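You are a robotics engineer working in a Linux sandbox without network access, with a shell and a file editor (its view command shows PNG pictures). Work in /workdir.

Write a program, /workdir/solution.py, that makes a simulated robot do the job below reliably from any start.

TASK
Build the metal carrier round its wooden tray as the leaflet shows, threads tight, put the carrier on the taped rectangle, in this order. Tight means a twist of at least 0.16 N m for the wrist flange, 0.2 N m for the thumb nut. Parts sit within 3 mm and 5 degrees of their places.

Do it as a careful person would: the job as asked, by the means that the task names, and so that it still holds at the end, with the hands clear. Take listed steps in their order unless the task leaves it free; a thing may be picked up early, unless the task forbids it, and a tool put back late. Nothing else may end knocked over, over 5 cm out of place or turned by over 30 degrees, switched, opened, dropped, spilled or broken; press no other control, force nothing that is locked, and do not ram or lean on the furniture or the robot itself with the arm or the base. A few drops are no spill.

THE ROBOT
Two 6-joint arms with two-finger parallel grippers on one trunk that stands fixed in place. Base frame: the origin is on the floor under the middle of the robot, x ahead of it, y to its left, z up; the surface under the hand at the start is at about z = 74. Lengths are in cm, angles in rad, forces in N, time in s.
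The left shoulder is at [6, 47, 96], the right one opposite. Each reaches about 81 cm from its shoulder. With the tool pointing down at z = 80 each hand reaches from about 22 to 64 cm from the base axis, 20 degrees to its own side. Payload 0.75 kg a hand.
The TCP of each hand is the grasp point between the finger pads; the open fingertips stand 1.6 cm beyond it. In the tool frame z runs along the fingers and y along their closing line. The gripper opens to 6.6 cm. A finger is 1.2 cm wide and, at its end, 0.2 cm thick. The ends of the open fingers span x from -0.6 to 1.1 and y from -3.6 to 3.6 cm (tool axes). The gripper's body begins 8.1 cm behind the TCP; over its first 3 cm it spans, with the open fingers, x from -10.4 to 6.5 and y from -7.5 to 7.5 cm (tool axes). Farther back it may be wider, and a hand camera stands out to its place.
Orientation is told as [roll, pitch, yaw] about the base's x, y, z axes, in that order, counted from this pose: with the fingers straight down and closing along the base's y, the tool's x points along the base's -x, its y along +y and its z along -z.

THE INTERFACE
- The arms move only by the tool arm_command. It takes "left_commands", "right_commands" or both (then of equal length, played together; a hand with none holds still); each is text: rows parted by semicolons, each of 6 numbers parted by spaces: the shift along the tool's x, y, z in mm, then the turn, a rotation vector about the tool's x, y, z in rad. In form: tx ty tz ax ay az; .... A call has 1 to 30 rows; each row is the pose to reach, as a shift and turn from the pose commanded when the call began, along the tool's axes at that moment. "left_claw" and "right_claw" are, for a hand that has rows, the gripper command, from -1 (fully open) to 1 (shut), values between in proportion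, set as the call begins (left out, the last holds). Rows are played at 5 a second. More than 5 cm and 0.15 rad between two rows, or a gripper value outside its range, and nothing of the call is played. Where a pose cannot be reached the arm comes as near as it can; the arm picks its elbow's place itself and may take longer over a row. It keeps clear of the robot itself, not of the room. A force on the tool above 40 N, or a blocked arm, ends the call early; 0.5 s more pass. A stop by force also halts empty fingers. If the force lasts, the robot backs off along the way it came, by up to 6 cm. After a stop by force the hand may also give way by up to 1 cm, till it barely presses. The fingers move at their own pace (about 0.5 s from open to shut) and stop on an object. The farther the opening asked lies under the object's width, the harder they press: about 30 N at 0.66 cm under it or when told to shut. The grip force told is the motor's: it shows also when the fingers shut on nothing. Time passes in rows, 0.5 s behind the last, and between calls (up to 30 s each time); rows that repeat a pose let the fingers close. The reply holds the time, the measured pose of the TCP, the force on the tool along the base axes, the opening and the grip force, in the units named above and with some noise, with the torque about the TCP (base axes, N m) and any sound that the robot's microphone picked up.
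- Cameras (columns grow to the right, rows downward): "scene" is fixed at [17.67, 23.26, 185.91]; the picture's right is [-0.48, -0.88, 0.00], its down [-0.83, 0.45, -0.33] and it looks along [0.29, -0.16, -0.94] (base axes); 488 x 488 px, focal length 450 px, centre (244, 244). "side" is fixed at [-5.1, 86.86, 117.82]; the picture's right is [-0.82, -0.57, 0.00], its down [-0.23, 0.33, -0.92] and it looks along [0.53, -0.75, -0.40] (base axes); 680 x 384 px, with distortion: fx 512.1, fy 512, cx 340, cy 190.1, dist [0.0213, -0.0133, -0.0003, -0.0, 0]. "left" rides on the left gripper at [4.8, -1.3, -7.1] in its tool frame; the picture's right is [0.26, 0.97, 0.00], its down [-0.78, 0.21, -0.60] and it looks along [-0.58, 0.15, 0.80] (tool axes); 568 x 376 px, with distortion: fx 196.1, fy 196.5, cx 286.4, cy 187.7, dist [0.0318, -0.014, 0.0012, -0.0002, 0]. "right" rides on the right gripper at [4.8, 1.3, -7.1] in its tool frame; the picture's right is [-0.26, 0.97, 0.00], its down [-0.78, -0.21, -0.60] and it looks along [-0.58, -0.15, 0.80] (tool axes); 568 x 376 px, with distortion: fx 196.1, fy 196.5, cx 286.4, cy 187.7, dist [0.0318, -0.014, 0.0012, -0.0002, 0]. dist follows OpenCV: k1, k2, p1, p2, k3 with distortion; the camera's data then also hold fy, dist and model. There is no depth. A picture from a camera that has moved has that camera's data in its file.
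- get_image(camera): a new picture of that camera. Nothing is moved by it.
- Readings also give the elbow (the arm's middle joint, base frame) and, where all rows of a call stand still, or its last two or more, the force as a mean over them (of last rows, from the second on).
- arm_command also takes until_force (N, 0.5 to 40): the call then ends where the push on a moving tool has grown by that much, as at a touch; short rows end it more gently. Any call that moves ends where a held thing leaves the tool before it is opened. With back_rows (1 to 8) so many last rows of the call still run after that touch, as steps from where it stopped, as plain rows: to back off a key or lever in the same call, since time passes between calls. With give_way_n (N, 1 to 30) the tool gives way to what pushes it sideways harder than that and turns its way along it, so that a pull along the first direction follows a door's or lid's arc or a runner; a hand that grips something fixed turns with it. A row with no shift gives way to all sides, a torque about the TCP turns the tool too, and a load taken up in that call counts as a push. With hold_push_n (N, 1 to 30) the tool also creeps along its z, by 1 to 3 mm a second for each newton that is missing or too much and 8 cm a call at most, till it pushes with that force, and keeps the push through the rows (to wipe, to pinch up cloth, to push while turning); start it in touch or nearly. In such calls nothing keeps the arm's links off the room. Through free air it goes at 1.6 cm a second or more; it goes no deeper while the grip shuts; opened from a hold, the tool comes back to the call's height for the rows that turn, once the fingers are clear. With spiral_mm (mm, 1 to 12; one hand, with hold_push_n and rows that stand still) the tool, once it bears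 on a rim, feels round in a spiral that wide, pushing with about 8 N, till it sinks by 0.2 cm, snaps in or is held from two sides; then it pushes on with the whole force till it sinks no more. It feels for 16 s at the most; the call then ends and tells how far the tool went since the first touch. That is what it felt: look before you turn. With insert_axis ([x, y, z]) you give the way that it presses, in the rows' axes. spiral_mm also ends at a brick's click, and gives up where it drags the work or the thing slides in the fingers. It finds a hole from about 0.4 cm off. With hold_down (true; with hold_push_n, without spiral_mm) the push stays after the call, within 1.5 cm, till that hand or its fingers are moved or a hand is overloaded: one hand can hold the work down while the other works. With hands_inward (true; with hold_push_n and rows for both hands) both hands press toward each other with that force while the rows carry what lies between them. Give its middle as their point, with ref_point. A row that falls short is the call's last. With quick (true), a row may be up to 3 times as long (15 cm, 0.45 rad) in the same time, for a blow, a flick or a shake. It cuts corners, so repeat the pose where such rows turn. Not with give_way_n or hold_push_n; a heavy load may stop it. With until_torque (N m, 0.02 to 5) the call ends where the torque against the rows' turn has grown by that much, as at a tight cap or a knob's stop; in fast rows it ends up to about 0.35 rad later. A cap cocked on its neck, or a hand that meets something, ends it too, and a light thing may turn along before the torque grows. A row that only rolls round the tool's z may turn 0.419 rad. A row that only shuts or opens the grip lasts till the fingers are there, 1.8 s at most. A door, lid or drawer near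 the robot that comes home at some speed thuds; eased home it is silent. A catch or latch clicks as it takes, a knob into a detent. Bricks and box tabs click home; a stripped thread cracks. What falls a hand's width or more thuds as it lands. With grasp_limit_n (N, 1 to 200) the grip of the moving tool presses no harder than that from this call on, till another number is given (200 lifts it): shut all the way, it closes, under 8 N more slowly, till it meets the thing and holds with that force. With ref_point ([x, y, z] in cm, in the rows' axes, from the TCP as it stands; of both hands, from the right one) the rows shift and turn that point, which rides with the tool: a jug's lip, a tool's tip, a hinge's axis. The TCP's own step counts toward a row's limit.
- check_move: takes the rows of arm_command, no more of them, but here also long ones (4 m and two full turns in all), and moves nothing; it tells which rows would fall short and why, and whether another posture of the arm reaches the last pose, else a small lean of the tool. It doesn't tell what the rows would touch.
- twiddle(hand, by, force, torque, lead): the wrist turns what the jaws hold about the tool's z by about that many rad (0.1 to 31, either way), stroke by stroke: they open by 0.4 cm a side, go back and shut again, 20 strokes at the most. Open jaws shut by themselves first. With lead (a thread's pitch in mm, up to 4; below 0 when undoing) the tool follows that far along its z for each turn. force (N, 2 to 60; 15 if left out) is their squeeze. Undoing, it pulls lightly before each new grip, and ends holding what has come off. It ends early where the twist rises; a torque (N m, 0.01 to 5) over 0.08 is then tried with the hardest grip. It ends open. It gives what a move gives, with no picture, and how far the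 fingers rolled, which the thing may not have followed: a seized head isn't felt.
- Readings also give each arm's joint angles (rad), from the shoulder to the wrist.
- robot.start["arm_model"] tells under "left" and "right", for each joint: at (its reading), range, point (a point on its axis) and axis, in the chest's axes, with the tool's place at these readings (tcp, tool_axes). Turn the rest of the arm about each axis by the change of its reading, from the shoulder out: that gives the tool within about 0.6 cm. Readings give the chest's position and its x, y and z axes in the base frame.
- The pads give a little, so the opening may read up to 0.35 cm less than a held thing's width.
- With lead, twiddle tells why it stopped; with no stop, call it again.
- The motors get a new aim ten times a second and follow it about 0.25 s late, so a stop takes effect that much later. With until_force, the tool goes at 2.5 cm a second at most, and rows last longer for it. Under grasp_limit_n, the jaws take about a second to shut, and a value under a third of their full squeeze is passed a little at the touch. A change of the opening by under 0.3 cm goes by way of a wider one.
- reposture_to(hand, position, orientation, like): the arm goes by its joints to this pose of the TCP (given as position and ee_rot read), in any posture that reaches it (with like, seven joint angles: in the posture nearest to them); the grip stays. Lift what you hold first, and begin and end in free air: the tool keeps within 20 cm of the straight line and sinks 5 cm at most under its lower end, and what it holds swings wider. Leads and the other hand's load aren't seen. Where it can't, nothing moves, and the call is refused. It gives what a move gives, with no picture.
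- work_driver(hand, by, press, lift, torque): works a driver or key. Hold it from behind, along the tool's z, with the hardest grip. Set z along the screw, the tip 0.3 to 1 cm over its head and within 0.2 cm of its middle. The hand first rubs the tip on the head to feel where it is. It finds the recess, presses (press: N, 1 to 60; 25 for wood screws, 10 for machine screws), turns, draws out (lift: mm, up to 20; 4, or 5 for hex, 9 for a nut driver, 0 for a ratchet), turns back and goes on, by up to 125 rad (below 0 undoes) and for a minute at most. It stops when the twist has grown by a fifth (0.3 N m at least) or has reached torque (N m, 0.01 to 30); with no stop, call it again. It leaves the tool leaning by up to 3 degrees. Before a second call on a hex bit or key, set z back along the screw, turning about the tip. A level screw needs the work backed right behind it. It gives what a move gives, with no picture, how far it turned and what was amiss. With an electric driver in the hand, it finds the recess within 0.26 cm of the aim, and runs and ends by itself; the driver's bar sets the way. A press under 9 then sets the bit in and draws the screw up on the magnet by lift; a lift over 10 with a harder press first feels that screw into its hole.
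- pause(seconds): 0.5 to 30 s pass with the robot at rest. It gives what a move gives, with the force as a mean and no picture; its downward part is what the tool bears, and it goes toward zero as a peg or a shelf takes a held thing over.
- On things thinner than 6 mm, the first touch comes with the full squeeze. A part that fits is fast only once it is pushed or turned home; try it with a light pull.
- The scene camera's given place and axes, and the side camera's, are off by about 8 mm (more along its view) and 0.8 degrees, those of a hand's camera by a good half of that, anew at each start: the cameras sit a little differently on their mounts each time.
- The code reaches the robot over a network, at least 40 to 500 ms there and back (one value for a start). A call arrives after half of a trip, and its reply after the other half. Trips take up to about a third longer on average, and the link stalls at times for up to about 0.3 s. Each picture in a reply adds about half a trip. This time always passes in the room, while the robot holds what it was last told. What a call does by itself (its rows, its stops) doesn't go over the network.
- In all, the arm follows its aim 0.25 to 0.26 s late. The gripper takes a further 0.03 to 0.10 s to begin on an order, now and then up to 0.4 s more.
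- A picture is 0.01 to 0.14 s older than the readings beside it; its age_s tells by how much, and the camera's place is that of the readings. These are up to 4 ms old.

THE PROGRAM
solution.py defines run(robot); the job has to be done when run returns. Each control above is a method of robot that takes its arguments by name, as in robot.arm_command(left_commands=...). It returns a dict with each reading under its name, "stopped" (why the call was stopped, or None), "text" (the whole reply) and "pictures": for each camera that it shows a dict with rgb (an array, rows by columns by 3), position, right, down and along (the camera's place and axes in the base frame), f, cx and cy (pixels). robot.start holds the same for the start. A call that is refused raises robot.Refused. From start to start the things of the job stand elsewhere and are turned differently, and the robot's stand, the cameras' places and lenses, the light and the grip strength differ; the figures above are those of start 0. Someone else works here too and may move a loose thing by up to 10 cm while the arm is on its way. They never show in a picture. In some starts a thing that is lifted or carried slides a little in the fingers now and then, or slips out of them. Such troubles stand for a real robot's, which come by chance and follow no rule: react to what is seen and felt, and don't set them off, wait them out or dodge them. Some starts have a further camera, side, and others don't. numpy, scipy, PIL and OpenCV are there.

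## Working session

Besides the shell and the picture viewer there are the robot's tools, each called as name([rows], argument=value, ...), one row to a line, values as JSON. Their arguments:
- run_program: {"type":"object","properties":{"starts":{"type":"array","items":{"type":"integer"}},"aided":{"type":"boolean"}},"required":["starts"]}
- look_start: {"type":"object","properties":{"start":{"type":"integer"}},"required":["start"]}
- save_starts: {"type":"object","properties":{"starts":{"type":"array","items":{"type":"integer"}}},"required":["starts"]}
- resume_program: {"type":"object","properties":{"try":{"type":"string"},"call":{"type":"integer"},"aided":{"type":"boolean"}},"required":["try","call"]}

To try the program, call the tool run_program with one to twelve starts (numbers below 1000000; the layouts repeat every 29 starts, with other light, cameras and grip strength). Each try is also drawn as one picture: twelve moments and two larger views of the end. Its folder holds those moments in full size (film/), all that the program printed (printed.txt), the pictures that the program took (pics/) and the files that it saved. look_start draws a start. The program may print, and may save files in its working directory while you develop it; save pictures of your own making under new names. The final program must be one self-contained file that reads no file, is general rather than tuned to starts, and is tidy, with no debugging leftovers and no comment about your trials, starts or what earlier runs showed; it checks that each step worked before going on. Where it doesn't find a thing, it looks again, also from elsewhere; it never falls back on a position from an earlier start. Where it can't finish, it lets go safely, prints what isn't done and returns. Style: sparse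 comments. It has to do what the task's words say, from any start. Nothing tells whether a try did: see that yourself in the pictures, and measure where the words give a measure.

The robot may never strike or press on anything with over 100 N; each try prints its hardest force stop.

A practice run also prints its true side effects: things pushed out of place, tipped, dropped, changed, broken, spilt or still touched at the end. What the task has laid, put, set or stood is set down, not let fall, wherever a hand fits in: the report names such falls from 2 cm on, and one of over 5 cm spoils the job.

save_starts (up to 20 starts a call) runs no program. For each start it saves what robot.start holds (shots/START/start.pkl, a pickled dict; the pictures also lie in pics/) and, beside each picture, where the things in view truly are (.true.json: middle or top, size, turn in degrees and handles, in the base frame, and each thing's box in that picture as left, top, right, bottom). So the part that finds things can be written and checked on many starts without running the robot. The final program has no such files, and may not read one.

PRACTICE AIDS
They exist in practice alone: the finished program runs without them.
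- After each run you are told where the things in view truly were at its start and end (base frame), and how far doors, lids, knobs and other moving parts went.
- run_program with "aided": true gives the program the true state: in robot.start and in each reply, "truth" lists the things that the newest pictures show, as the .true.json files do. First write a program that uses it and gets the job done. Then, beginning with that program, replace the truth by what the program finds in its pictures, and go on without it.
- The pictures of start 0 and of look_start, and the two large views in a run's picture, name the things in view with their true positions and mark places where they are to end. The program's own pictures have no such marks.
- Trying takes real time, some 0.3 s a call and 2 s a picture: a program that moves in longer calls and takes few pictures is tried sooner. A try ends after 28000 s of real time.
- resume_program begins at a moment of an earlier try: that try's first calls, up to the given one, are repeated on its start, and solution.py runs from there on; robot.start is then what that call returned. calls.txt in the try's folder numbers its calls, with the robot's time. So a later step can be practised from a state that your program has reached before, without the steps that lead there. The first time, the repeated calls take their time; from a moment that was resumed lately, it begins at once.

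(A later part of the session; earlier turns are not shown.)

View /workdir/v/a.png

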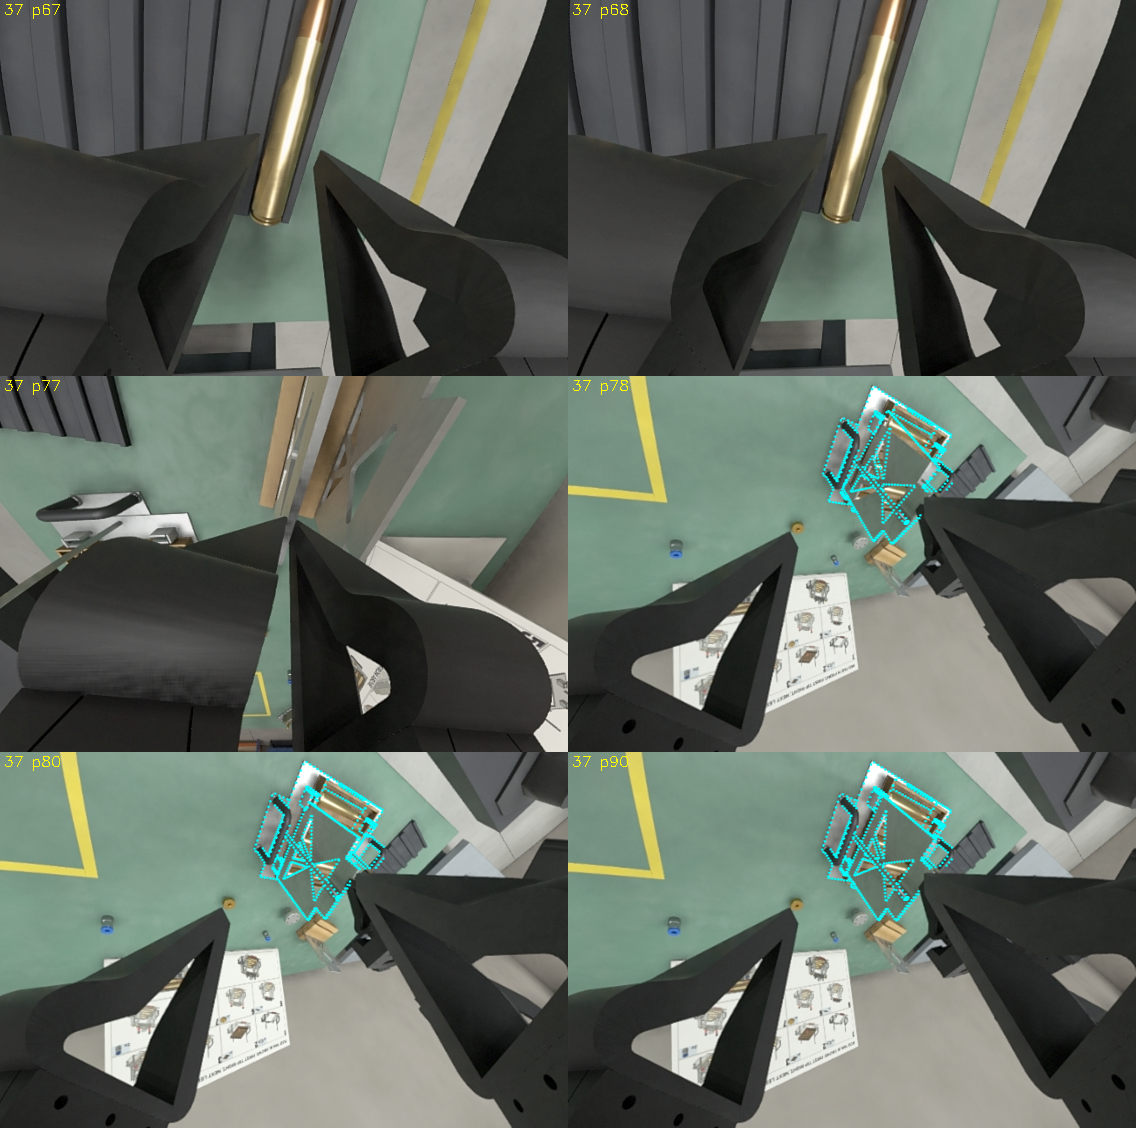

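```bash
cd /workdir && wc -l src/*.py && cat src/a_geom.py src/b_shape.py src/c_parts.py
```

```text
   173 src/a_geom.py
   129 src/b_shape.py
   227 src/c_parts.py
   215 src/d_vision.py
   147 src/e_world.py
   177 src/f_arm.py
    91 src/g_plan.py
   377 src/h_bench.py
   197 src/i_hands.py
   182 src/j_carrier.py
   281 src/k_job.py
  2196 total
"""Builds the cartridge carrier as its leaflet shows and puts it on the taped rectangle."""
import contextlib
import copy
import functools
import itertools

import cv2
import numpy as np
from scipy.sparse.csgraph import dijkstra
from scipy.spatial import ConvexHull
from scipy.spatial.transform import Rotation

TABLE = 74.0
I3 = np.eye(3)
EX, EY, EZ = I3
DOWN = np.diag([-1.0, 1.0, -1.0])
PI = np.pi
norm = np.linalg.norm
rng = np.random.default_rng(0)


class Trouble(Exception):
    """A step did not work out."""


class Unseen(Trouble):
    def __init__(self, thing):
        super().__init__(f"the {thing.name} is not where it should be")
        self.thing = thing


# ---------------------------------------------------------------- geometry

def vec(*a):
    return np.array(a, float)


def grid(*axes):
    return np.stack(np.meshgrid(*axes, indexing="ij"), -1).reshape(-1, len(axes)).astype(float)


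def unit(v):
    return v / (norm(v, axis=-1, keepdims=True) + 1e-12)


def wrap(a, period=2 * PI):
    return (a + period / 2) % period - period / 2


CROSS = np.array([np.cross(e, I3).T for e in I3])


def skew(v):
    return (v @ CROSS.reshape(3, 9)).reshape(v.shape + (3,))


def exp(w):
    w = np.asarray(w, float)
    a = np.sqrt((w * w).sum(-1))[..., None, None] + 1e-12
    K = skew(w) / a
    return I3 + np.sin(a) * K + (1 - np.cos(a)) * K @ K


def log(R):
    return Rotation.from_matrix(R).as_rotvec()


def turn(axis, a):
    a = np.asarray(a, float)[..., None, None]
    return I3 + np.sin(a) * CROSS[axis] + (1 - np.cos(a)) * (CROSS[axis] @ CROSS[axis])


Rx, Ry, Rz = (functools.partial(turn, axis) for axis in range(3))


class Pose:
    """A place with a rotation, or an array of them."""

    def __init__(self, p=(0, 0, 0), R=I3):
        self.p, self.R = np.asarray(p, float), np.asarray(R, float)
        if self.p.shape[:-1] != self.R.shape[:-2]:
            shape = np.broadcast_shapes(self.p.shape[:-1], self.R.shape[:-2])
            self.p, self.R = np.broadcast_to(self.p, shape + (3,)), np.broadcast_to(self.R, shape + (3, 3))

    def __matmul__(self, o):
        return Pose(self.p + (self.R @ o.p[..., None])[..., 0], self.R @ o.R)

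    def __call__(self, pts):
        pts = np.asarray(pts, float)
        return self.R @ pts + self.p if pts.ndim == 1 else pts @ self.R.swapaxes(-1, -2) + self.p[..., None, :]

    def __getitem__(self, i):
        return Pose(self.p[i], self.R[i])

    @property
    def inv(self):
        back = self.R.swapaxes(-1, -2)
        return Pose(-(back @ self.p[..., None])[..., 0], back)

    @property
    def yaw(self):
        return np.arctan2(self.R[..., 1, 0], self.R[..., 0, 0])

    def shifted(self, d):
        return Pose(self.p + d, self.R)

    def nudged(self, x):
        """Shifted by x[:3] and turned about its own origin by x[3:], in the outer axes."""
        return Pose(self.p + x[..., :3], exp(x[..., 3:]) @ self.R)

    def minus(self, o):
        return np.concatenate([self.p - o.p, log(self.R @ o.R.swapaxes(-1, -2))], -1)


def flat(x, y, yaw=0.0, z=TABLE):
    return Pose(np.stack(np.broadcast_arrays(x, y, z), -1), Rz(yaw))


def both(R):
    """The rotation R for shifts and turns together."""
    return np.kron(np.eye(2), R)


def lever(d):
    """How a nudge of one point acts on a point that lies d from it."""
    out = np.eye(6)
    out[:3, 3:] = -skew(d)
    return out


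def turned(cov, R):
    return both(R) @ cov @ both(R).T


def spread(*sigmas):
    return np.diag(np.square(sigmas))


# ---------------------------------------------------------------- kinematics

SHOULDER = {"left": vec(6, 47, 96), "right": vec(6, -47, 96)}
SIGN = {"left": -1, "right": 1}
UPPER, CRANK, FORE, WRIST = 30.59, 0.196, 30.0, 19.98


def chain(hand, q):
    """Tool pose, and each joint's axis and place, for six joint angles."""
    s, q = SIGN[hand], np.moveaxis(q, -1, 0)
    R1 = Rz(s * q[0])
    R2 = R1 @ Ry(q[1] + CRANK)
    elbow = SHOULDER[hand] + UPPER * R2[..., 2]
    R3 = R2 @ Ry(q[2] - CRANK)
    wrist = elbow + FORE * R3[..., 2]
    R4 = R3 @ Rz(s * q[3])
    R6 = R4 @ Ry(q[4]) @ Rz(s * q[5])
    shoulder = SHOULDER[hand] + 0 * elbow
    axes = np.stack([s * R1[..., 2], R1[..., 1], R1[..., 1], s * R3[..., 2], R4[..., 1], s * R6[..., 2]], -2)
    return Pose(wrist + WRIST * R6[..., 2], R6), axes, np.stack([shoulder, shoulder, elbow, wrist, wrist, wrist], -2)


def stretch(hand, T):
    return norm(T.p - WRIST * T.R[..., 2] - SHOULDER[hand], axis=-1)


def joints(hand, T):
    s = SIGN[hand]
    x, y, z = np.moveaxis(T.p - WRIST * T.R[..., 2] - SHOULDER[hand], -1, 0)
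    bend = np.arccos(np.clip((x * x + y * y + z * z - UPPER ** 2 - FORE ** 2) / (2 * UPPER * FORE), -1, 1))
    az = np.arctan2(y, x)
    up = np.arctan2(np.hypot(x, y), z) - np.arctan2(FORE * np.sin(bend), UPPER + FORE * np.cos(bend))
    M = (Rz(az) @ Ry(up + bend)).swapaxes(-1, -2) @ T.R
    return np.stack([s * az, up - CRANK, bend + CRANK, s * np.arctan2(M[..., 1, 2], M[..., 0, 2]),
                     np.arccos(np.clip(M[..., 2, 2], -1, 1)), s * np.arctan2(M[..., 2, 1], -M[..., 2, 0])], -1)


# ---------------------------------------------------------------- shapes

GROUND, WARM, BRASS, RED, BLUE, GREY, WHITE, DARK, TAPE, OTHER = range(10)
SIDES = (-1, 1)


def circle(c, r, n, axis=EZ):
    u = unit(np.cross(axis, EY if abs(axis[1]) < 0.9 else EX))
    t = np.arange(n)[:, None] * 2 * PI / n
    return np.asarray(c, float) + r * (np.cos(t) * u + np.sin(t) * np.cross(axis, u))


def oblong(x, y, z):
    return np.array([(-x, -y, z), (x, -y, z), (x, y, z), (-x, y, z)], float)


class Shape:
    """A rigid thing: edges and colours for the cameras, solids that hide things, boxes to keep clear of."""
    FACES = 12

    def __init__(self):
        self.lines, self.cones, self.cache = [], [], {}
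        self.solids, self.boxes, self.spots = np.zeros((0, self.FACES, 4)), np.zeros((0, 2, 3)), np.zeros((0, 5))

    def line(self, a, b, w=1.0, n1=(0, 0, 0), n2=(0, 0, 0)):
        self.lines.append(np.r_[a, b, n1, n2, w].astype(float))

    def loop(self, pts, w=1.0, normal=(0, 0, 0)):
        for a, b in zip(pts, np.roll(pts, -1, 0)):
            self.line(a, b, w, normal, normal)

    def ring(self, c, r, w=1.0, axis=EZ):
        self.loop(circle(c, r * 1.006, 20, axis), w)

    def solid(self, pts, w=0.0):
        pts = np.asarray(pts, float)
        eq = ConvexHull(pts).equations
        eq = eq[np.unique(eq.round(4) + 0.0, axis=0, return_index=True)[1]]
        self.solids = np.r_[self.solids, [np.r_[eq, np.tile([0, 0, 0, -1.0], (self.FACES - len(eq), 1))]]]
        on = np.abs(pts @ eq[:, :3].T + eq[:, 3]) < 1e-3
        for i, j in itertools.combinations(range(len(pts)), 2) if w else ():
            faces = np.flatnonzero(on[i] & on[j])
            if len(faces) == 2:
                self.line(pts[i], pts[j], w, eq[faces[0], :3], eq[faces[1], :3])

    def block(self, x, y, z, w=1.0):
        self.solid(grid(x, y, z), w)

    def cone(self, a, b, ra, rb=None, w=1.0, ends=(0, 0)):
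        a, b, rb = vec(*a), vec(*b), rb or ra
        axis = unit(b - a)
        self.solid(np.r_[circle(a, ra * 0.98, 10, axis), circle(b, rb * 0.98, 10, axis)])
        self.cones.append((a, b, ra, rb, w))
        for c, r, e in ((a, ra, ends[0]), (b, rb, ends[1])):
            if e:
                self.ring(c, r, e, axis)

    def post(self, x, z, r, w=1.0, ends=(0, 1)):
        self.cone((x, 0, z[0]), (x, 0, z[1]), r, r, w, ends)

    def bulk(self, x, y, z):
        ends = np.c_[x, y, z]
        self.boxes = np.r_[self.boxes, [[ends.mean(0), np.abs(ends[1] - ends[0]) / 2]]]

    def paint(self, pts, colour, w=1.0):
        pts = np.asarray(pts, float).reshape(-1, 3)
        self.spots = np.r_[self.spots, np.c_[pts, np.tile([colour, w / len(pts)], (len(pts), 1))]]

    def add(self, other, at):
        """Takes in another shape that stands at a pose within this one."""
        self.lines += [np.r_[at(L[:3]), at(L[3:6]), at.R @ L[6:9], at.R @ L[9:12], L[12]] for L in other.lines]
        self.cones += [(at(a), at(b), *rest) for a, b, *rest in other.cones]
        faces = other.solids[..., :3] @ at.R.T
        self.solids = np.r_[self.solids, np.dstack([faces, other.solids[..., 3] - faces @ at.p])]
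        self.spots = np.r_[self.spots, np.c_[at(other.spots[:, :3]), other.spots[:, 3:] * (1, 0.2)]]
        return self

    def edges(self, eye, step):
        """Points, directions and weights of the edges that face the eye."""
        if step not in self.cache:
            out = [np.zeros((0, 13))]
            for L in self.lines:
                d = L[3:6] - L[:3]
                n = max(1, int(round(norm(d) / step)))
                rest = np.r_[unit(d), L[6:12], L[12] * min(1.0, norm(d) / n / step)]
                out.append(np.c_[L[:3] + (np.arange(n)[:, None] + 0.5) / n * d, np.tile(rest, (n, 1))])
            self.cache[step] = np.vstack(out)
        E = self.cache[step]
        f1, f2 = (np.sum((eye - E[:, :3]) * E[:, i:i + 3], 1) for i in (6, 9))
        crease = (np.minimum(f1, f2) > 0) & (np.abs(f1 - f2) > 1e-9)
        out = [np.c_[E[:, :6], E[:, 12] * np.where(crease, 0.6, 1)][np.maximum(f1, f2) >= 0]]
        for a, b, ra, rb, w in self.cones:
            axis, length = unit(b - a), norm(b - a)
            along = (eye - a) @ axis
            off = eye - a - along * axis
            c = (ra + (rb - ra) * along / length) / (norm(off) + 1e-9)
            if w and abs(c) < 0.95:
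                n = max(1, int(round(length / step)))
                t = (np.arange(n)[:, None] + 0.5) / n
                for s in SIDES:
                    r = c * unit(off) + s * np.sqrt(1 - c * c) * skew(axis) @ unit(off)
                    d = b + rb * r - a - ra * r
                    rest = np.r_[unit(d), w * min(1.0, length / n / step)]
                    out.append(np.c_[a + ra * r + t * d, np.tile(rest, (n, 1))])
        return np.vstack(out)

    def hides(self, eye, pts, margin):
        """Which points lie behind or inside this shape, seen from the eye."""
        S = self.solids.astype(np.float32)
        at_eye = (S[:, :, :3] @ eye + S[:, :, 3] - margin).astype(np.float32)
        rate = S[:, :, :3] @ (pts - eye).T.astype(np.float32)
        rate[np.abs(rate) < 1e-7] = 1e-7
        t = -at_eye[:, :, None] / rate
        enter, leave = np.where(rate < 0, t, 0).max(1), np.where(rate > 0, t, 1).min(1)
        return (np.minimum(leave, 1) > np.maximum(enter, 0)).any(0)

    def balls(self):
        """Centres and radii of balls that cover the boxes."""
        if "balls" not in self.cache:
            out = []
            for middle, half in self.boxes:
                r = np.clip(half.min(), 0.15, 1.5)
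                span = np.maximum(half - r, 0)
                pts = middle + grid(*(np.linspace(-s, s, 1 + int(np.ceil(2 * s / 2.2))) for s in span))
                out.append(np.c_[pts, np.full(len(pts), r)])
            self.cache["balls"] = np.vstack(out)
        return self.cache["balls"]


ROD, ROD_TOP, SLOT, HANDLE, HANDLE_Z, FRAME = 9.7, 17.8, 8.1, 12.9, 5.4, 0.4
PITCH, NIPPLE = 3.4, 5.5


def carrier_shape(x=10.6, y=9.38, win_x=5.54, win_y=7.84, ear_x=13.6, ear_y=4.48, post=3.8, bar=0.56, rod=0.29,
                  stop=1.35, tab=0.68, jaw=2.5, gap=0.22, flare=0.36, cheek=0.61, face=0.35):
    S = Shape()
    S.block((-4, 4), (-10.8, -y), (0, tab))
    S.bulk((-x, x), (-10.8, y), (0, FRAME))
    for s in SIDES:
        for xs, ys in (((s * win_x, s * x), (-y, y)), ((-win_x, win_x), (s * win_y, s * y)),
                       ((s * x, s * ear_x), (-ear_y, ear_y))):
            S.loop(grid(xs, ys, [face])[[0, 1, 3, 2]])
        S.block((-3, 3), (s * 9.1, s * 9.35), (FRAME, stop))
        S.post(s * ROD, (FRAME, ROD_TOP - 0.2), rod, ends=(0.5, 0))
        S.cone((s * ROD, 0, ROD_TOP - 0.2), (s * ROD, 0, ROD_TOP), rod, 0.2, ends=(0, 1))
        S.cone((s * HANDLE, 0.8 - post, HANDLE_Z), (s * HANDLE, post - 0.8, HANDLE_Z), bar)
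        S.bulk((-3, 3), (s * 9.1, s * 9.35), (0, stop))
        S.bulk((s * ROD - 0.3, s * ROD + 0.3), (-0.3, 0.3), (0, ROD_TOP))
        S.bulk((s * HANDLE - 0.5, s * HANDLE + 0.5), (-4.3, 4.3), (HANDLE_Z - 0.5, HANDLE_Z + 0.5))
        for t in SIDES:
            S.bulk((s * HANDLE - 0.6, s * HANDLE + 0.6), (t * 3.2, t * 4.4), (0, HANDLE_Z))
            S.cone((s * HANDLE, t * post, 0.8), (s * HANDLE, t * post, HANDLE_Z - 0.8), bar)
            S.bulk((s * SLOT - cheek, s * SLOT + cheek), (t * 4.6, t * 7.1), (0, jaw))
            S.block((s * SLOT - cheek, s * SLOT + cheek), (t * 6.82, t * 7.03), (FRAME, jaw))
            for k in SIDES:
                S.solid([(s * SLOT + k * dx, t * dy, z) for dy in (4.6, 6.65)
                         for dx, z in ((gap, FRAME), (cheek, FRAME), (flare, jaw), (cheek, jaw))], 1)
    S.paint(grid((-3, -1.5, 0, 1.5, 3), [-10.1], [tab]), RED, 1.5)
    S.paint(grid((-9.5, -6.6, 6.6, 9.5), (-8, -3, 3, 8), [FRAME]), GREY, 1.5)
    S.paint(grid((-HANDLE, HANDLE), (-2.5, 0, 2.5), [HANDLE_Z]), DARK, 0.5)
    return S


def tray_shape(x=7.3, y=8.9, z=2.2, wall=0.31, floor=0.42, rib=0.98, rib_half=0.545, rib_x=6.85):
    S = Shape()
    S.block((-x, x), (-y, y), (0, floor), 0)
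    S.bulk((-x, x), (-y, y), (0, floor))
    for outline in (oblong(x, y, z), oblong(x - wall, y - wall, z), oblong(x, y, 0)):
        S.loop(outline)
    for s in SIDES:
        for xs, ys in (((s * x, s * (x - wall)), (-y, y)), ((-x, x), (s * y, s * (y - wall)))):
            S.block(xs, ys, (0, z), 0)
            S.bulk(xs, ys, (0, z))
        for middle in (0.5 * s * PITCH, 1.5 * s * PITCH):
            S.block((-rib_x, rib_x), (middle - rib_half, middle + rib_half), (floor, rib))
        S.block((-rib_x, rib_x), (s * (2.5 * PITCH - rib_half), s * (y - wall)), (floor, rib))
    S.paint(grid((-6, -2, 2, 6), (-7.6, -2.5, 2.5, 7.6), [1.5]), WARM, 2)
    S.paint(np.r_[grid((-9, 9), (-6, 0, 6), [0]), grid((-5, 0, 5), (-10.6, 10.6), [0])], GROUND, 0.7)
    return S


def cartridge_shape():
    S = Shape()
    S.cone((-6.8, 0, 0), (-6.68, 0, 0), 1.0, ends=(1.5, 0.5))
    S.cone((-6.25, 0, 0), (0.72, 0, 0), 1.04, 0.93, ends=(1, 0))
    S.cone((0.72, 0, 0), (1.6, 0, 0), 0.93, 0.7)
    S.cone((1.6, 0, 0), (3.04, 0, 0), 0.7, ends=(0, 1.5))
    S.cone((3.04, 0, 0), (4.3, 0, 0), 0.65, 0.6)
    S.cone((4.3, 0, 0), (5.5, 0, 0), 0.6, 0.47)
    S.cone((5.5, 0, 0), (6.8, 0, 0), 0.47, 0.05, w=2)
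    S.bulk((-6.8, 2), (-1, 1), (-1, 1))
    S.bulk((2, 6.8), (-0.6, 0.6), (-0.6, 0.6))
    S.paint(grid((-6, -4, -2, 0, 2, 4, 5), (-0.45, 0.45), [0.3]), WARM)
    return S


def pad_shape(x=7.22, y=8.5, z=1.02, floor=0.3, rib=0.54):
    S = Shape()
    S.block((-x, x), (-y, y), (0, floor))
    S.bulk((-x, x), (-y, y), (0, floor))
    for middle in PITCH * np.arange(-2.5, 3):
        S.block((-x, x), np.clip((middle - rib, middle + rib), -y, y), (floor, z), 0.6)
    S.paint(grid((-5.5, 0, 5.5), PITCH * np.arange(-1.5, 2), [z]), DARK, 1)
    S.paint(grid((-6, -2, 2, 6), (-7.5, -3.4, 0, 3.4, 7.5), [z]), OTHER, 1)
    S.paint(np.r_[grid((-9, 9), (-6, 0, 6), [0]), grid((-5, 0, 5), (-10.3, 10.3), [0])], GROUND, 0.7)
    return S


def plate_shape(x=0.2, y=6.6, z=15.0, shoulder=12.36, tab=4.0, a=3.48, az=11.58, bz=7.0, sill=2.17, c=1.45, cz=5.8,
                d=2.1, e=5.57, f=0.5, fz=6.7):
    S = Shape()
    for ys, zs in (((-y, y), (0, shoulder)), ((-tab, tab), (shoulder, z))):
        S.block((-x, x), ys, zs, 0)
        S.bulk((-x, x), ys, zs)
    half = [(y, 0), (y, shoulder), (tab, shoulder), (tab, z)]
    outline = half + [(-u, v) for u, v in half[::-1]]
    holes = [[(-a, az), (a, az), (0, bz)], [(-c, sill), (c, sill), (0, cz)]]
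    holes += [[(s * d, sill), (s * e, sill), (s * f, fz)] for s in SIDES]
    for s in SIDES:
        S.loop([(s * x, u, v) for u, v in outline])
        for hole in holes:
            S.loop([(s * x, u, v) for u, v in hole], 0.5, s * EX)
    for u, v in outline:
        S.line((-x, u, v), (x, u, v), 2)
    S.paint(grid([0], (-3, 0, 3), [z]), OTHER)
    return S


def rack_shape(x=4.5, y=7.03, z=2.7, board=0.9, slot=2.5, gap=0.25):
    S = Shape()
    S.block((-x, x), (-y, y), (0, board))
    S.bulk((-x, x), (-y, y), (0, z))
    for xs in ((-x, -slot - gap), (gap - slot, slot - gap), (slot + gap, x)):
        S.block(xs, (-y, y), (board, z))
    S.paint(grid((-3.5, 0, 3.5), (-6, -2, 2, 6), [z]), WARM, 2)
    S.paint(np.r_[grid((-6.5, 6.5), (-5, 0, 5), [0]), grid((-3, 3), (-9, 9), [0])], GROUND, 0.7)
    return S


def head_shape(x=10.8, y=1.97, bar=0.68, hole=0.34, body_x=3.52, body_y=1.81, body=3.26, k0=4.49, k1=6.56, ky=1.63,
               kz=2.86, nut=0.71, nut_z=3.16, nipple=0.34, nipple_z=4.3, stud=0.3, stud_z=4.6):
    S = Shape()
    S.block((-x, x), (-y, y), (0, bar))
    S.block((-body_x, body_x), (-body_y, body_y), (bar, body))
    S.post(0, (body, stud_z), stud, ends=(0.5, 1))
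    S.bulk((-x, x), (-y, y), (0, bar))
    S.bulk((-k1, k1), (-body_y, body_y), (0, body))
    for s in SIDES:
        S.ring((s * ROD, 0, bar), hole, 2)
        S.block((s * k0, s * k1), (-ky, ky), (bar, kz))
        S.post(s * NIPPLE, (nut_z, nipple_z), nipple)
        S.ring((s * NIPPLE, 0, nut_z), nut)
    for u in (-NIPPLE, 0, NIPPLE):
        S.bulk((u - 0.35, u + 0.35), (-0.35, 0.35), (body, stud_z))
    S.paint(grid((-NIPPLE, NIPPLE), [0], [nut_z + 0.3]), BRASS, 0.6)
    S.paint(grid((-9.5, -8, 8, 9.5), (-1.1, 1.1), [bar]), GREY, 1)
    S.paint(grid((-3, -1, 1, 3), (-1, 1), [body]), OTHER, 1)
    S.paint(np.r_[grid((-8, -3, 3, 8), (-4.5, 4.5), [0]), grid((-12.5, 12.5), [0], [0])], GROUND, 1)
    return S


def round_shape(r, z, colour):
    S = Shape()
    S.bulk((-r, r), (-r, r), (0, z))
    S.paint(circle((0, 0, z), 0.6 * r, 6), colour, 2)
    S.paint(circle((0, 0, z), r + 0.9, 10), GROUND, 1)
    return S


def nut_shape(r=1.26, z=1.5, hole=0.34, under=0.55):
    S = round_shape(r, z, BRASS)
    S.post(0, (under, z), r, ends=(0.5, 1))
    S.ring((0, 0, z), hole, 1.5)
    return S


def flange_shape(r=2.1, z=3.6, under=2.6, stem=1.12):
    S = round_shape(r, z, GREY)
    S.post(0, (under, z), r, 0.6, ends=(0.4, 1))
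    S.post(0, (0, under), stem, 0.5, ends=(0.4, 0))
    return S


def coupler_shape(r=0.77, z=2.9, sleeve=1.25, neck=0.67, collar=0.75, under=2.62, hole=0.32):
    S = round_shape(r, z, BLUE)
    S.post(0, (0, sleeve), r, 0.6, ends=(0.6, 0.3))
    S.post(0, (sleeve, under), neck, 0.6, ends=(0, 0))
    S.post(0, (under, z), collar, ends=(1, 1))
    S.ring((0, 0, z), hole)
    return S


def tape_shape(x=16.5, y=12.5, band=1.2):
    S = Shape()
    S.loop(oblong(x, y, 0))
    S.loop(oblong(x - band, y - band, 0))
    corners = oblong(x - band / 2, y - band / 2, 0)
    S.paint(np.linspace(corners, np.roll(corners, 1, 0), 7), TAPE)
    return S


def leaflet_shape(y=21.0, run=15.3, z=25.4):
    S = Shape()
    corners = np.array([(0, -y, 0), (0, y, 0), (run, y, z), (run, -y, z)], float)
    S.loop(corners)
    S.solid(np.r_[corners + 0.1 * EX, [(2 * run, -y, 0), (2 * run, y, 0)]])
    for t in np.arange(0, 1, 0.125):
        S.bulk((t * run, 2 * run), (-y, y), (0, (t + 0.125) * z))
    rim = corners.mean(0) + (corners - corners.mean(0)) * 0.93
    S.paint(np.linspace(rim, np.roll(rim, 1, 0), 6), WHITE, 2)
    S.paint(grid([-2], np.linspace(-19, 19, 8), [0]), GROUND, 1)
    return S


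TIP = vec(0.43, 0, 1.5)


@functools.cache
def finger_shape(width):
    S = Shape()
    for s in SIDES:
        def at(x, z, out=0.0):
            return vec(x, s * (width / 2 + 0.1 - 0.107 * z + out), z)
        S.line(at(0.89, 1.5), at(-0.04, 1.5), 2)
        S.line(at(-0.04, 1.5), at(-2.29, -4.5))
        S.line(at(0.3, -0.21), at(-1.49, -5), 0.6)
        S.line(at(0.3, -0.21), at(1.07, -4.16), 0.6)
        S.line(at(0.89, 1.5, 0.3), at(1.65, -2.35, 1.6))
        S.solid([at(x, z, out) for xs, z, thick in (((-0.04, 0.89), 1.5, 0.3), ((-3.04, 2.8), -6.5, 3.1))
                 for x in xs for out in (0, thick)])
    return S


@functools.cache
def hand_shape(width):
    """What hides things from the other cameras."""
    S = Shape().add(finger_shape(width), Pose())
    S.block((-3.5, 6.5), (-7.5, 7.5), (-12, -6.5), 0)
    S.block((-10.4, 3.5), (-3.5, 3.5), (-24, -8.5), 0)
    return S


@functools.cache
def hand_balls(hand, width):
    """Balls that cover the hand in the tool's frame, with more to spare the farther back they lie."""
    out = []
    for back in (0.15, 0.55, 1.1, 1.8, 2.7, 3.9, 5.5, 7.3):
        r = 0.15 + 0.17 * back
        for s, x in itertools.product(SIDES, np.linspace(r - 0.04 - 0.375 * back, 0.89 + 0.2 * back - r, 3)):
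            out.append((x, s * (width / 2 - 0.06 + 0.107 * back + r), 1.5 - back, r + 0.12 * max(back - 2, 0)))
    side = 1.3 * SIGN[hand]
    return np.r_[out, grid((-1.3, 1.3), np.linspace(-6, 6, 7), [-9.2], [2.2]), grid([0], (-2.5, 2.5), [-11.5], [3.6]),
                 grid((-8.7, -6, -3.5), (-1.2, 1.2), [-11.5], [2.9]), grid([0], [0], (-15, -18, -21), [3.9]),
                 [(5.3, side, -8.3, 2.0), (3.6, side, -9.6, 2.2)]]
```

```bash
cd /workdir && cat src/d_vision.py
```

```text
# ---------------------------------------------------------------- vision

def ramp(x, a, b):
    return np.clip((x - a) / (b - a), 0, 1)


class View:
    """A picture with its lens; its pose has x to the right, y down and z along the view."""

    def __init__(self, pic):
        self.rgb = np.asarray(pic["rgb"])
        u, _, vt = np.linalg.svd(np.c_[pic["right"], pic["down"], pic["along"]])
        self.told = self.pose = Pose(pic["position"], u @ vt)
        self.f = vec(pic["f"], pic.get("fy", pic["f"]))
        self.c = vec(pic["cx"], pic["cy"]) - 0.5
        self.dist = np.array(pic.get("dist", np.zeros(5)), float)
        self.size = vec(*self.rgb.shape[1::-1])
        self.smooth = cv2.GaussianBlur(self.rgb.astype(np.float32), (0, 0), 0.7)
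        r, g, b = cv2.split(self.smooth)
        total = r + g + b + 40
        self.feat = cv2.merge([np.sqrt(total / 3) / 5, 4 * (2 * g - r - b) / total, 2.5 * (r - b) / total])
        self.maps = {}

    def project(self, P):
        x, y = (P[..., i] / np.maximum(P[..., 2], 0.5) for i in (0, 1))
        k1, k2, p1, p2, _ = self.dist
        r2 = np.minimum(x * x + y * y, 3.5)
        k = 1 + k1 * r2 + k2 * r2 * r2
        return np.stack([x * k + 2 * p1 * x * y + p2 * (r2 + 2 * x * x),
                         y * k + p1 * (r2 + 2 * y * y) + 2 * p2 * x * y], -1) * self.f + self.c

    def inside(self, uv, border=3):
        return np.all((uv > border) & (uv < self.size - 1 - border), -1)

    def pick(self, maps, layer, uv, outside):
        at = np.clip(uv + 0.5, 0, self.size - 1).astype(int)
        return np.where(self.inside(uv, 0), maps[layer, at[..., 1], at[..., 0]], outside)

    def soften(self, name, size):
        """The maps of that name, each spread over so many pixels."""
        if (name, size) not in self.maps:
            disc = cv2.getStructuringElement(cv2.MORPH_ELLIPSE, (2 * int(size / 3) + 1,) * 2)
            self.maps[name, size] = np.array([cv2.GaussianBlur(cv2.dilate(m, disc), (0, 0), 0.35 * size)
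                                              for m in getattr(self, name)])
        return self.maps[name, size]

    def oriented(self):
        """For 12 directions, how much of an edge with that normal lies at each pixel."""
        gx, gy = (cv2.Sobel(self.feat, cv2.CV_32F, i, 1 - i, ksize=3) / 8 for i in (1, 0))
        xx, xy, yy = (sum(cv2.split(m)) for m in (gx * gx, gx * gy, gy * gy))
        length = np.hypot(xx - yy, 2 * xy) + 1e-9
        power, c, s = (xx + yy) / (xx + yy + 0.05 ** 2), (xx - yy) / length / 2, xy / length
        turns = np.arange(12, dtype=np.float32) * np.float32(PI / 6)
        return [power * np.square(np.square(np.square(0.5 + c * np.cos(a) + s * np.sin(a)))) for a in turns]

    def colours(self):
        """How much each pixel has of each colour, with the table's green as the white balance."""
        r, g, b = cv2.split(self.smooth + 5)
        u, v, light = np.log(r / g), np.log(b / g), (r + g + b) / 3
        green = (u < -0.13) & (v < -0.07) & (v > -0.35) & (g > 55)
        level = 105.0
        if green.sum() > 2000:
            u, v, level = u - np.median(u[green]) - 0.25, v - np.median(v[green]) - 0.18, np.median(light[green])
        out = np.zeros((10,) + u.shape, np.float32)
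        out[TAPE] = ramp(-v, 0.4, 0.65) * ramp(u, 0.24, 0.14)
        fringe = ramp(-v, 0.15, 0.25) * ramp(u + 0.4 * v, -0.18, -0.26)
        out[DARK] = ramp(light / level, 0.8, 0.55)
        out[GROUND] = np.maximum(ramp(np.hypot(u + 0.25, v + 0.18), 0.19, 0.09), np.maximum(out[TAPE], fringe))
        out[RED] = ramp(u, 0.3, 0.55) * ramp(v, -0.5, -0.3)
        out[WARM] = ramp(u - v, 0.15, 0.4) * ramp(u, -0.04, 0.1) * (1 - out[RED])
        out[BLUE] = ramp(v - u, 0.2, 0.5)
        out[GREY] = ramp(np.hypot(u, v), 0.26, 0.14) * ramp(light / level, 0.5, 0.7)
        out[WHITE] = out[GREY] * ramp(light / level, 1.1, 1.4)
        out[BRASS] = np.max([out[WARM], out[TAPE], 0.8 * ramp(u, -0.16, -0.06) * ramp(light / level, 1.1, 1.4)], 0)
        out[OTHER] = 1 - out[GROUND]
        return out


def unhidden(view, pts, others):
    """Which points of the camera's frame are in the picture with nothing before them."""
    seen = (pts[:, 2] > 2) & view.inside(view.project(pts))
    for shape, rel, margin in others:
        back = rel.inv
        seen[seen] = ~shape.hides(back.p, back(pts[seen]), margin)
    return seen


def visible(view, shape, rel, others, px=4.0):
    """Place, direction and weight of the edge points that show of a shape at pose rel in the camera's frame."""
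    step = 0.1 * 1.5 ** round(np.log(max(px * max(norm(rel.p), 9) / view.f[0], 0.1) / 0.1) / np.log(1.5))
    E = shape.edges(rel.inv.p, round(step, 3))
    return E[unhidden(view, rel(E[:, :3]), [*others, (shape, rel, -0.02)])]


def normals(view, E, rel):
    P = rel(E[:, :3])
    uv = view.project(P)
    t = (view.project(P + 0.01 * E[:, 3:6] @ rel.R.T) - uv) / 0.01
    w = E[:, 6] * np.minimum(norm(t, axis=1) * P[:, 2] / view.f[0], 1)
    t = unit(t)
    return P, uv, np.c_[-t[:, 1], t[:, 0]], w


def slopes(view, P, n, origin):
    """How far each point moves along its normal in the picture as its body is nudged."""
    uv = view.project(P)
    g = np.stack([np.sum((view.project(P + 0.01 * e) - uv) * n, 1) / 0.01 for e in I3], 1)
    return np.c_[g, np.cross(P - origin, g)]


def matches(view, E, rel, sigma):
    """Soft matches to the picture's edges: residuals in pixels, weights, slopes, and the share matched."""
    P, uv, n, w = normals(view, E, rel)
    reach = int(2.5 * sigma + 2)
    s = np.arange(-reach, reach + 0.01, 0.5)
    at = uv[:, None, None] + s[:, None, None] * n[:, None, None] + vec(-1.5, 0, 1.5)[:, None] * (n[:, ::-1] * (1, -1))[:, None, None]
    at = at.reshape(len(E), -1, 2).astype(np.float32)
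    F = cv2.remap(view.feat, at, None, cv2.INTER_LINEAR, borderMode=cv2.BORDER_REPLICATE)
    F = F.reshape(len(E), len(s), 3, 3).mean(2)
    g = norm(F[:, 2:] - F[:, :-2], axis=2)
    a, b, c = g[:, :-2], g[:, 1:-1], g[:, 2:]
    peak = (b >= a) & (b > c)
    off = s[2:-2] + 0.25 * np.where(peak, (a - c) / np.minimum(a - 2 * b + c, -1e-9), 0)
    p = peak * b ** 2 / (b ** 2 + 0.05 ** 2) * (0.5 + np.minimum(b, 0.4) / 0.8) * np.exp(-0.5 * (off / sigma) ** 2)
    total = p.sum(1)
    share = w @ np.minimum(p.max(1) / 0.5, 1) / (w.sum() + 1e-9)
    return (p * off).sum(1) / (total + 1e-9), w * total / (total + 0.12), slopes(view, P, n, rel.p), share


def tint(view, spots, rels, maps=None):
    """How well the colours of the picture suit the spots, for each of the poses."""
    if not len(spots):
        return np.full(rels.p.shape[:-1], 0.5)
    maps = view.colours if maps is None else maps
    return view.pick(maps, spots[:, 3].astype(int), view.project(rels(spots[:, :3])), 0.4) @ spots[:, 4] / spots[:, 4].sum()


def peaks(points, scores, apart, count):
    """Indices of the best scores that lie apart from each other."""
    out, scores = [], scores.copy()
    while len(out) < count and scores.max() > -np.inf:
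        out.append(scores.argmax())
        scores[np.abs(points - points[out[-1]]).max(1) < apart] = -np.inf
    return out


def rough_poses(view, E, spots, rel, root):
    """Searches the poses that root allows, from coarse to fine; gives the best few, in units of root."""
    E = E[::1 + len(E) // 140]
    P, _, n, w = normals(view, E, rel)
    J = slopes(view, P, n, rel.p) @ root
    power, axes = np.linalg.eigh(2 * J.T @ (J * w[:, None]) / w.sum())
    scale = np.sqrt(np.maximum(power, 1e-6))
    layer = np.round(np.arctan2(n[:, 1], n[:, 0]) * 12 / PI).astype(int) % 12
    kept, reach = np.zeros((1, 6)), 2.6 * scale
    for size, count in ((12, 14), (6, 8), (3, 3)):
        steps = np.floor(reach / size + 0.4)
        if size > 3 and len(kept) * np.prod(2 * np.floor(2 * reach / size + 0.4) + 1) < 5000:
            continue
        stride = size * max(1.0, (len(kept) * np.prod(2 * steps + 1) / 12000) ** 0.3)
        near = grid(*(stride * np.arange(-k, k + 1) for k in np.floor(reach / stride + 0.4)))
        tried = (kept[:, None] + near).reshape(-1, 6)
        Z = (tried / scale) @ axes.T
        rels = rel.nudged(Z @ root.T)
        score = view.pick(view.soften("oriented", size), layer, view.project(rels(E[:, :3])), 0.2) @ w / w.sum()
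        score += 0.4 * tint(view, spots, rels) - 0.006 * (Z * Z).sum(1)
        kept, reach = tried[peaks(tried, score, 1.5 * size, count)], np.minimum(reach, 0.6 * stride)
    return (kept / scale) @ axes.T


class Fit:
    """The pose of a shape in the camera's frame, fitted to the picture from a guess with a covariance."""

    def __init__(self, view, shape, guess, cov, others=()):
        self.rel, self.share, self.tint, self.seen, self.part, self.score = guess, 0.0, 0.0, 0.0, 0.0, -1.0
        E = visible(view, shape, guess, others, 5.0)
        if E[:, 6].sum() < 3:
            return
        root = np.linalg.cholesky(cov)
        spots = shape.spots[unhidden(view, guess(shape.spots[:, :3]), others)]
        tries = [self.refine(view, shape, guess, root, z, others, spots, (2.5, 2, 1.5))
                 for z in rough_poses(view, E, spots, guess, root)]
        z = max(tries, key=lambda t: t[0])[1]
        self.score, z = self.refine(view, shape, guess, root, z, others, spots, (1.2, 1, 1))
        self.off = norm(z)
        E = shape.edges(self.rel.inv.p, 0.506)
        E = E[~shape.hides(self.rel.inv.p, E[:, :3], -0.02)]
        self.part = E[unhidden(view, self.rel(E[:, :3]), others), 6].sum() / (E[:, 6].sum() + 1e-9)

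    def refine(self, view, shape, guess, root, z, others, spots, sigmas):
        self.rel = guess.nudged(root @ z)
        E = visible(view, shape, self.rel, others, 3.5)
        self.seen = E[:, 6].sum()
        if self.seen < 3:
            return -1.0, z
        for sigma in sigmas:
            r, w, J, self.share = matches(view, E, self.rel, sigma)
            w = w * 0.6 / sigma ** 2
            self.info, self.pull = J.T @ (J * w[:, None]), J.T @ (w * r)
            self.at = self.rel
            z = z + np.linalg.solve(root.T @ self.info @ root + np.eye(6), root.T @ self.pull - z)
            self.rel = guess.nudged(root @ z)
        self.tint = float(tint(view, spots, self.rel))
        return self.share + 0.4 * self.tint - 0.006 * z @ z, z

    def verdict(self):
        """The pose by the picture alone, and its weight."""
        rel = self.at.nudged(np.linalg.solve(self.info + spread(0.5, 0.5, 0.5, 8, 8, 8), self.pull))
        noise = lever(rel.p) @ spread(*[0.03] * 3, *[0.0012] * 3) @ lever(rel.p).T
        noise += spread(0.02, 0.02, 0.003 * norm(rel.p), *[0.003] * 3)
        return rel, np.linalg.solve(np.eye(6) + self.info @ noise, self.info)
```

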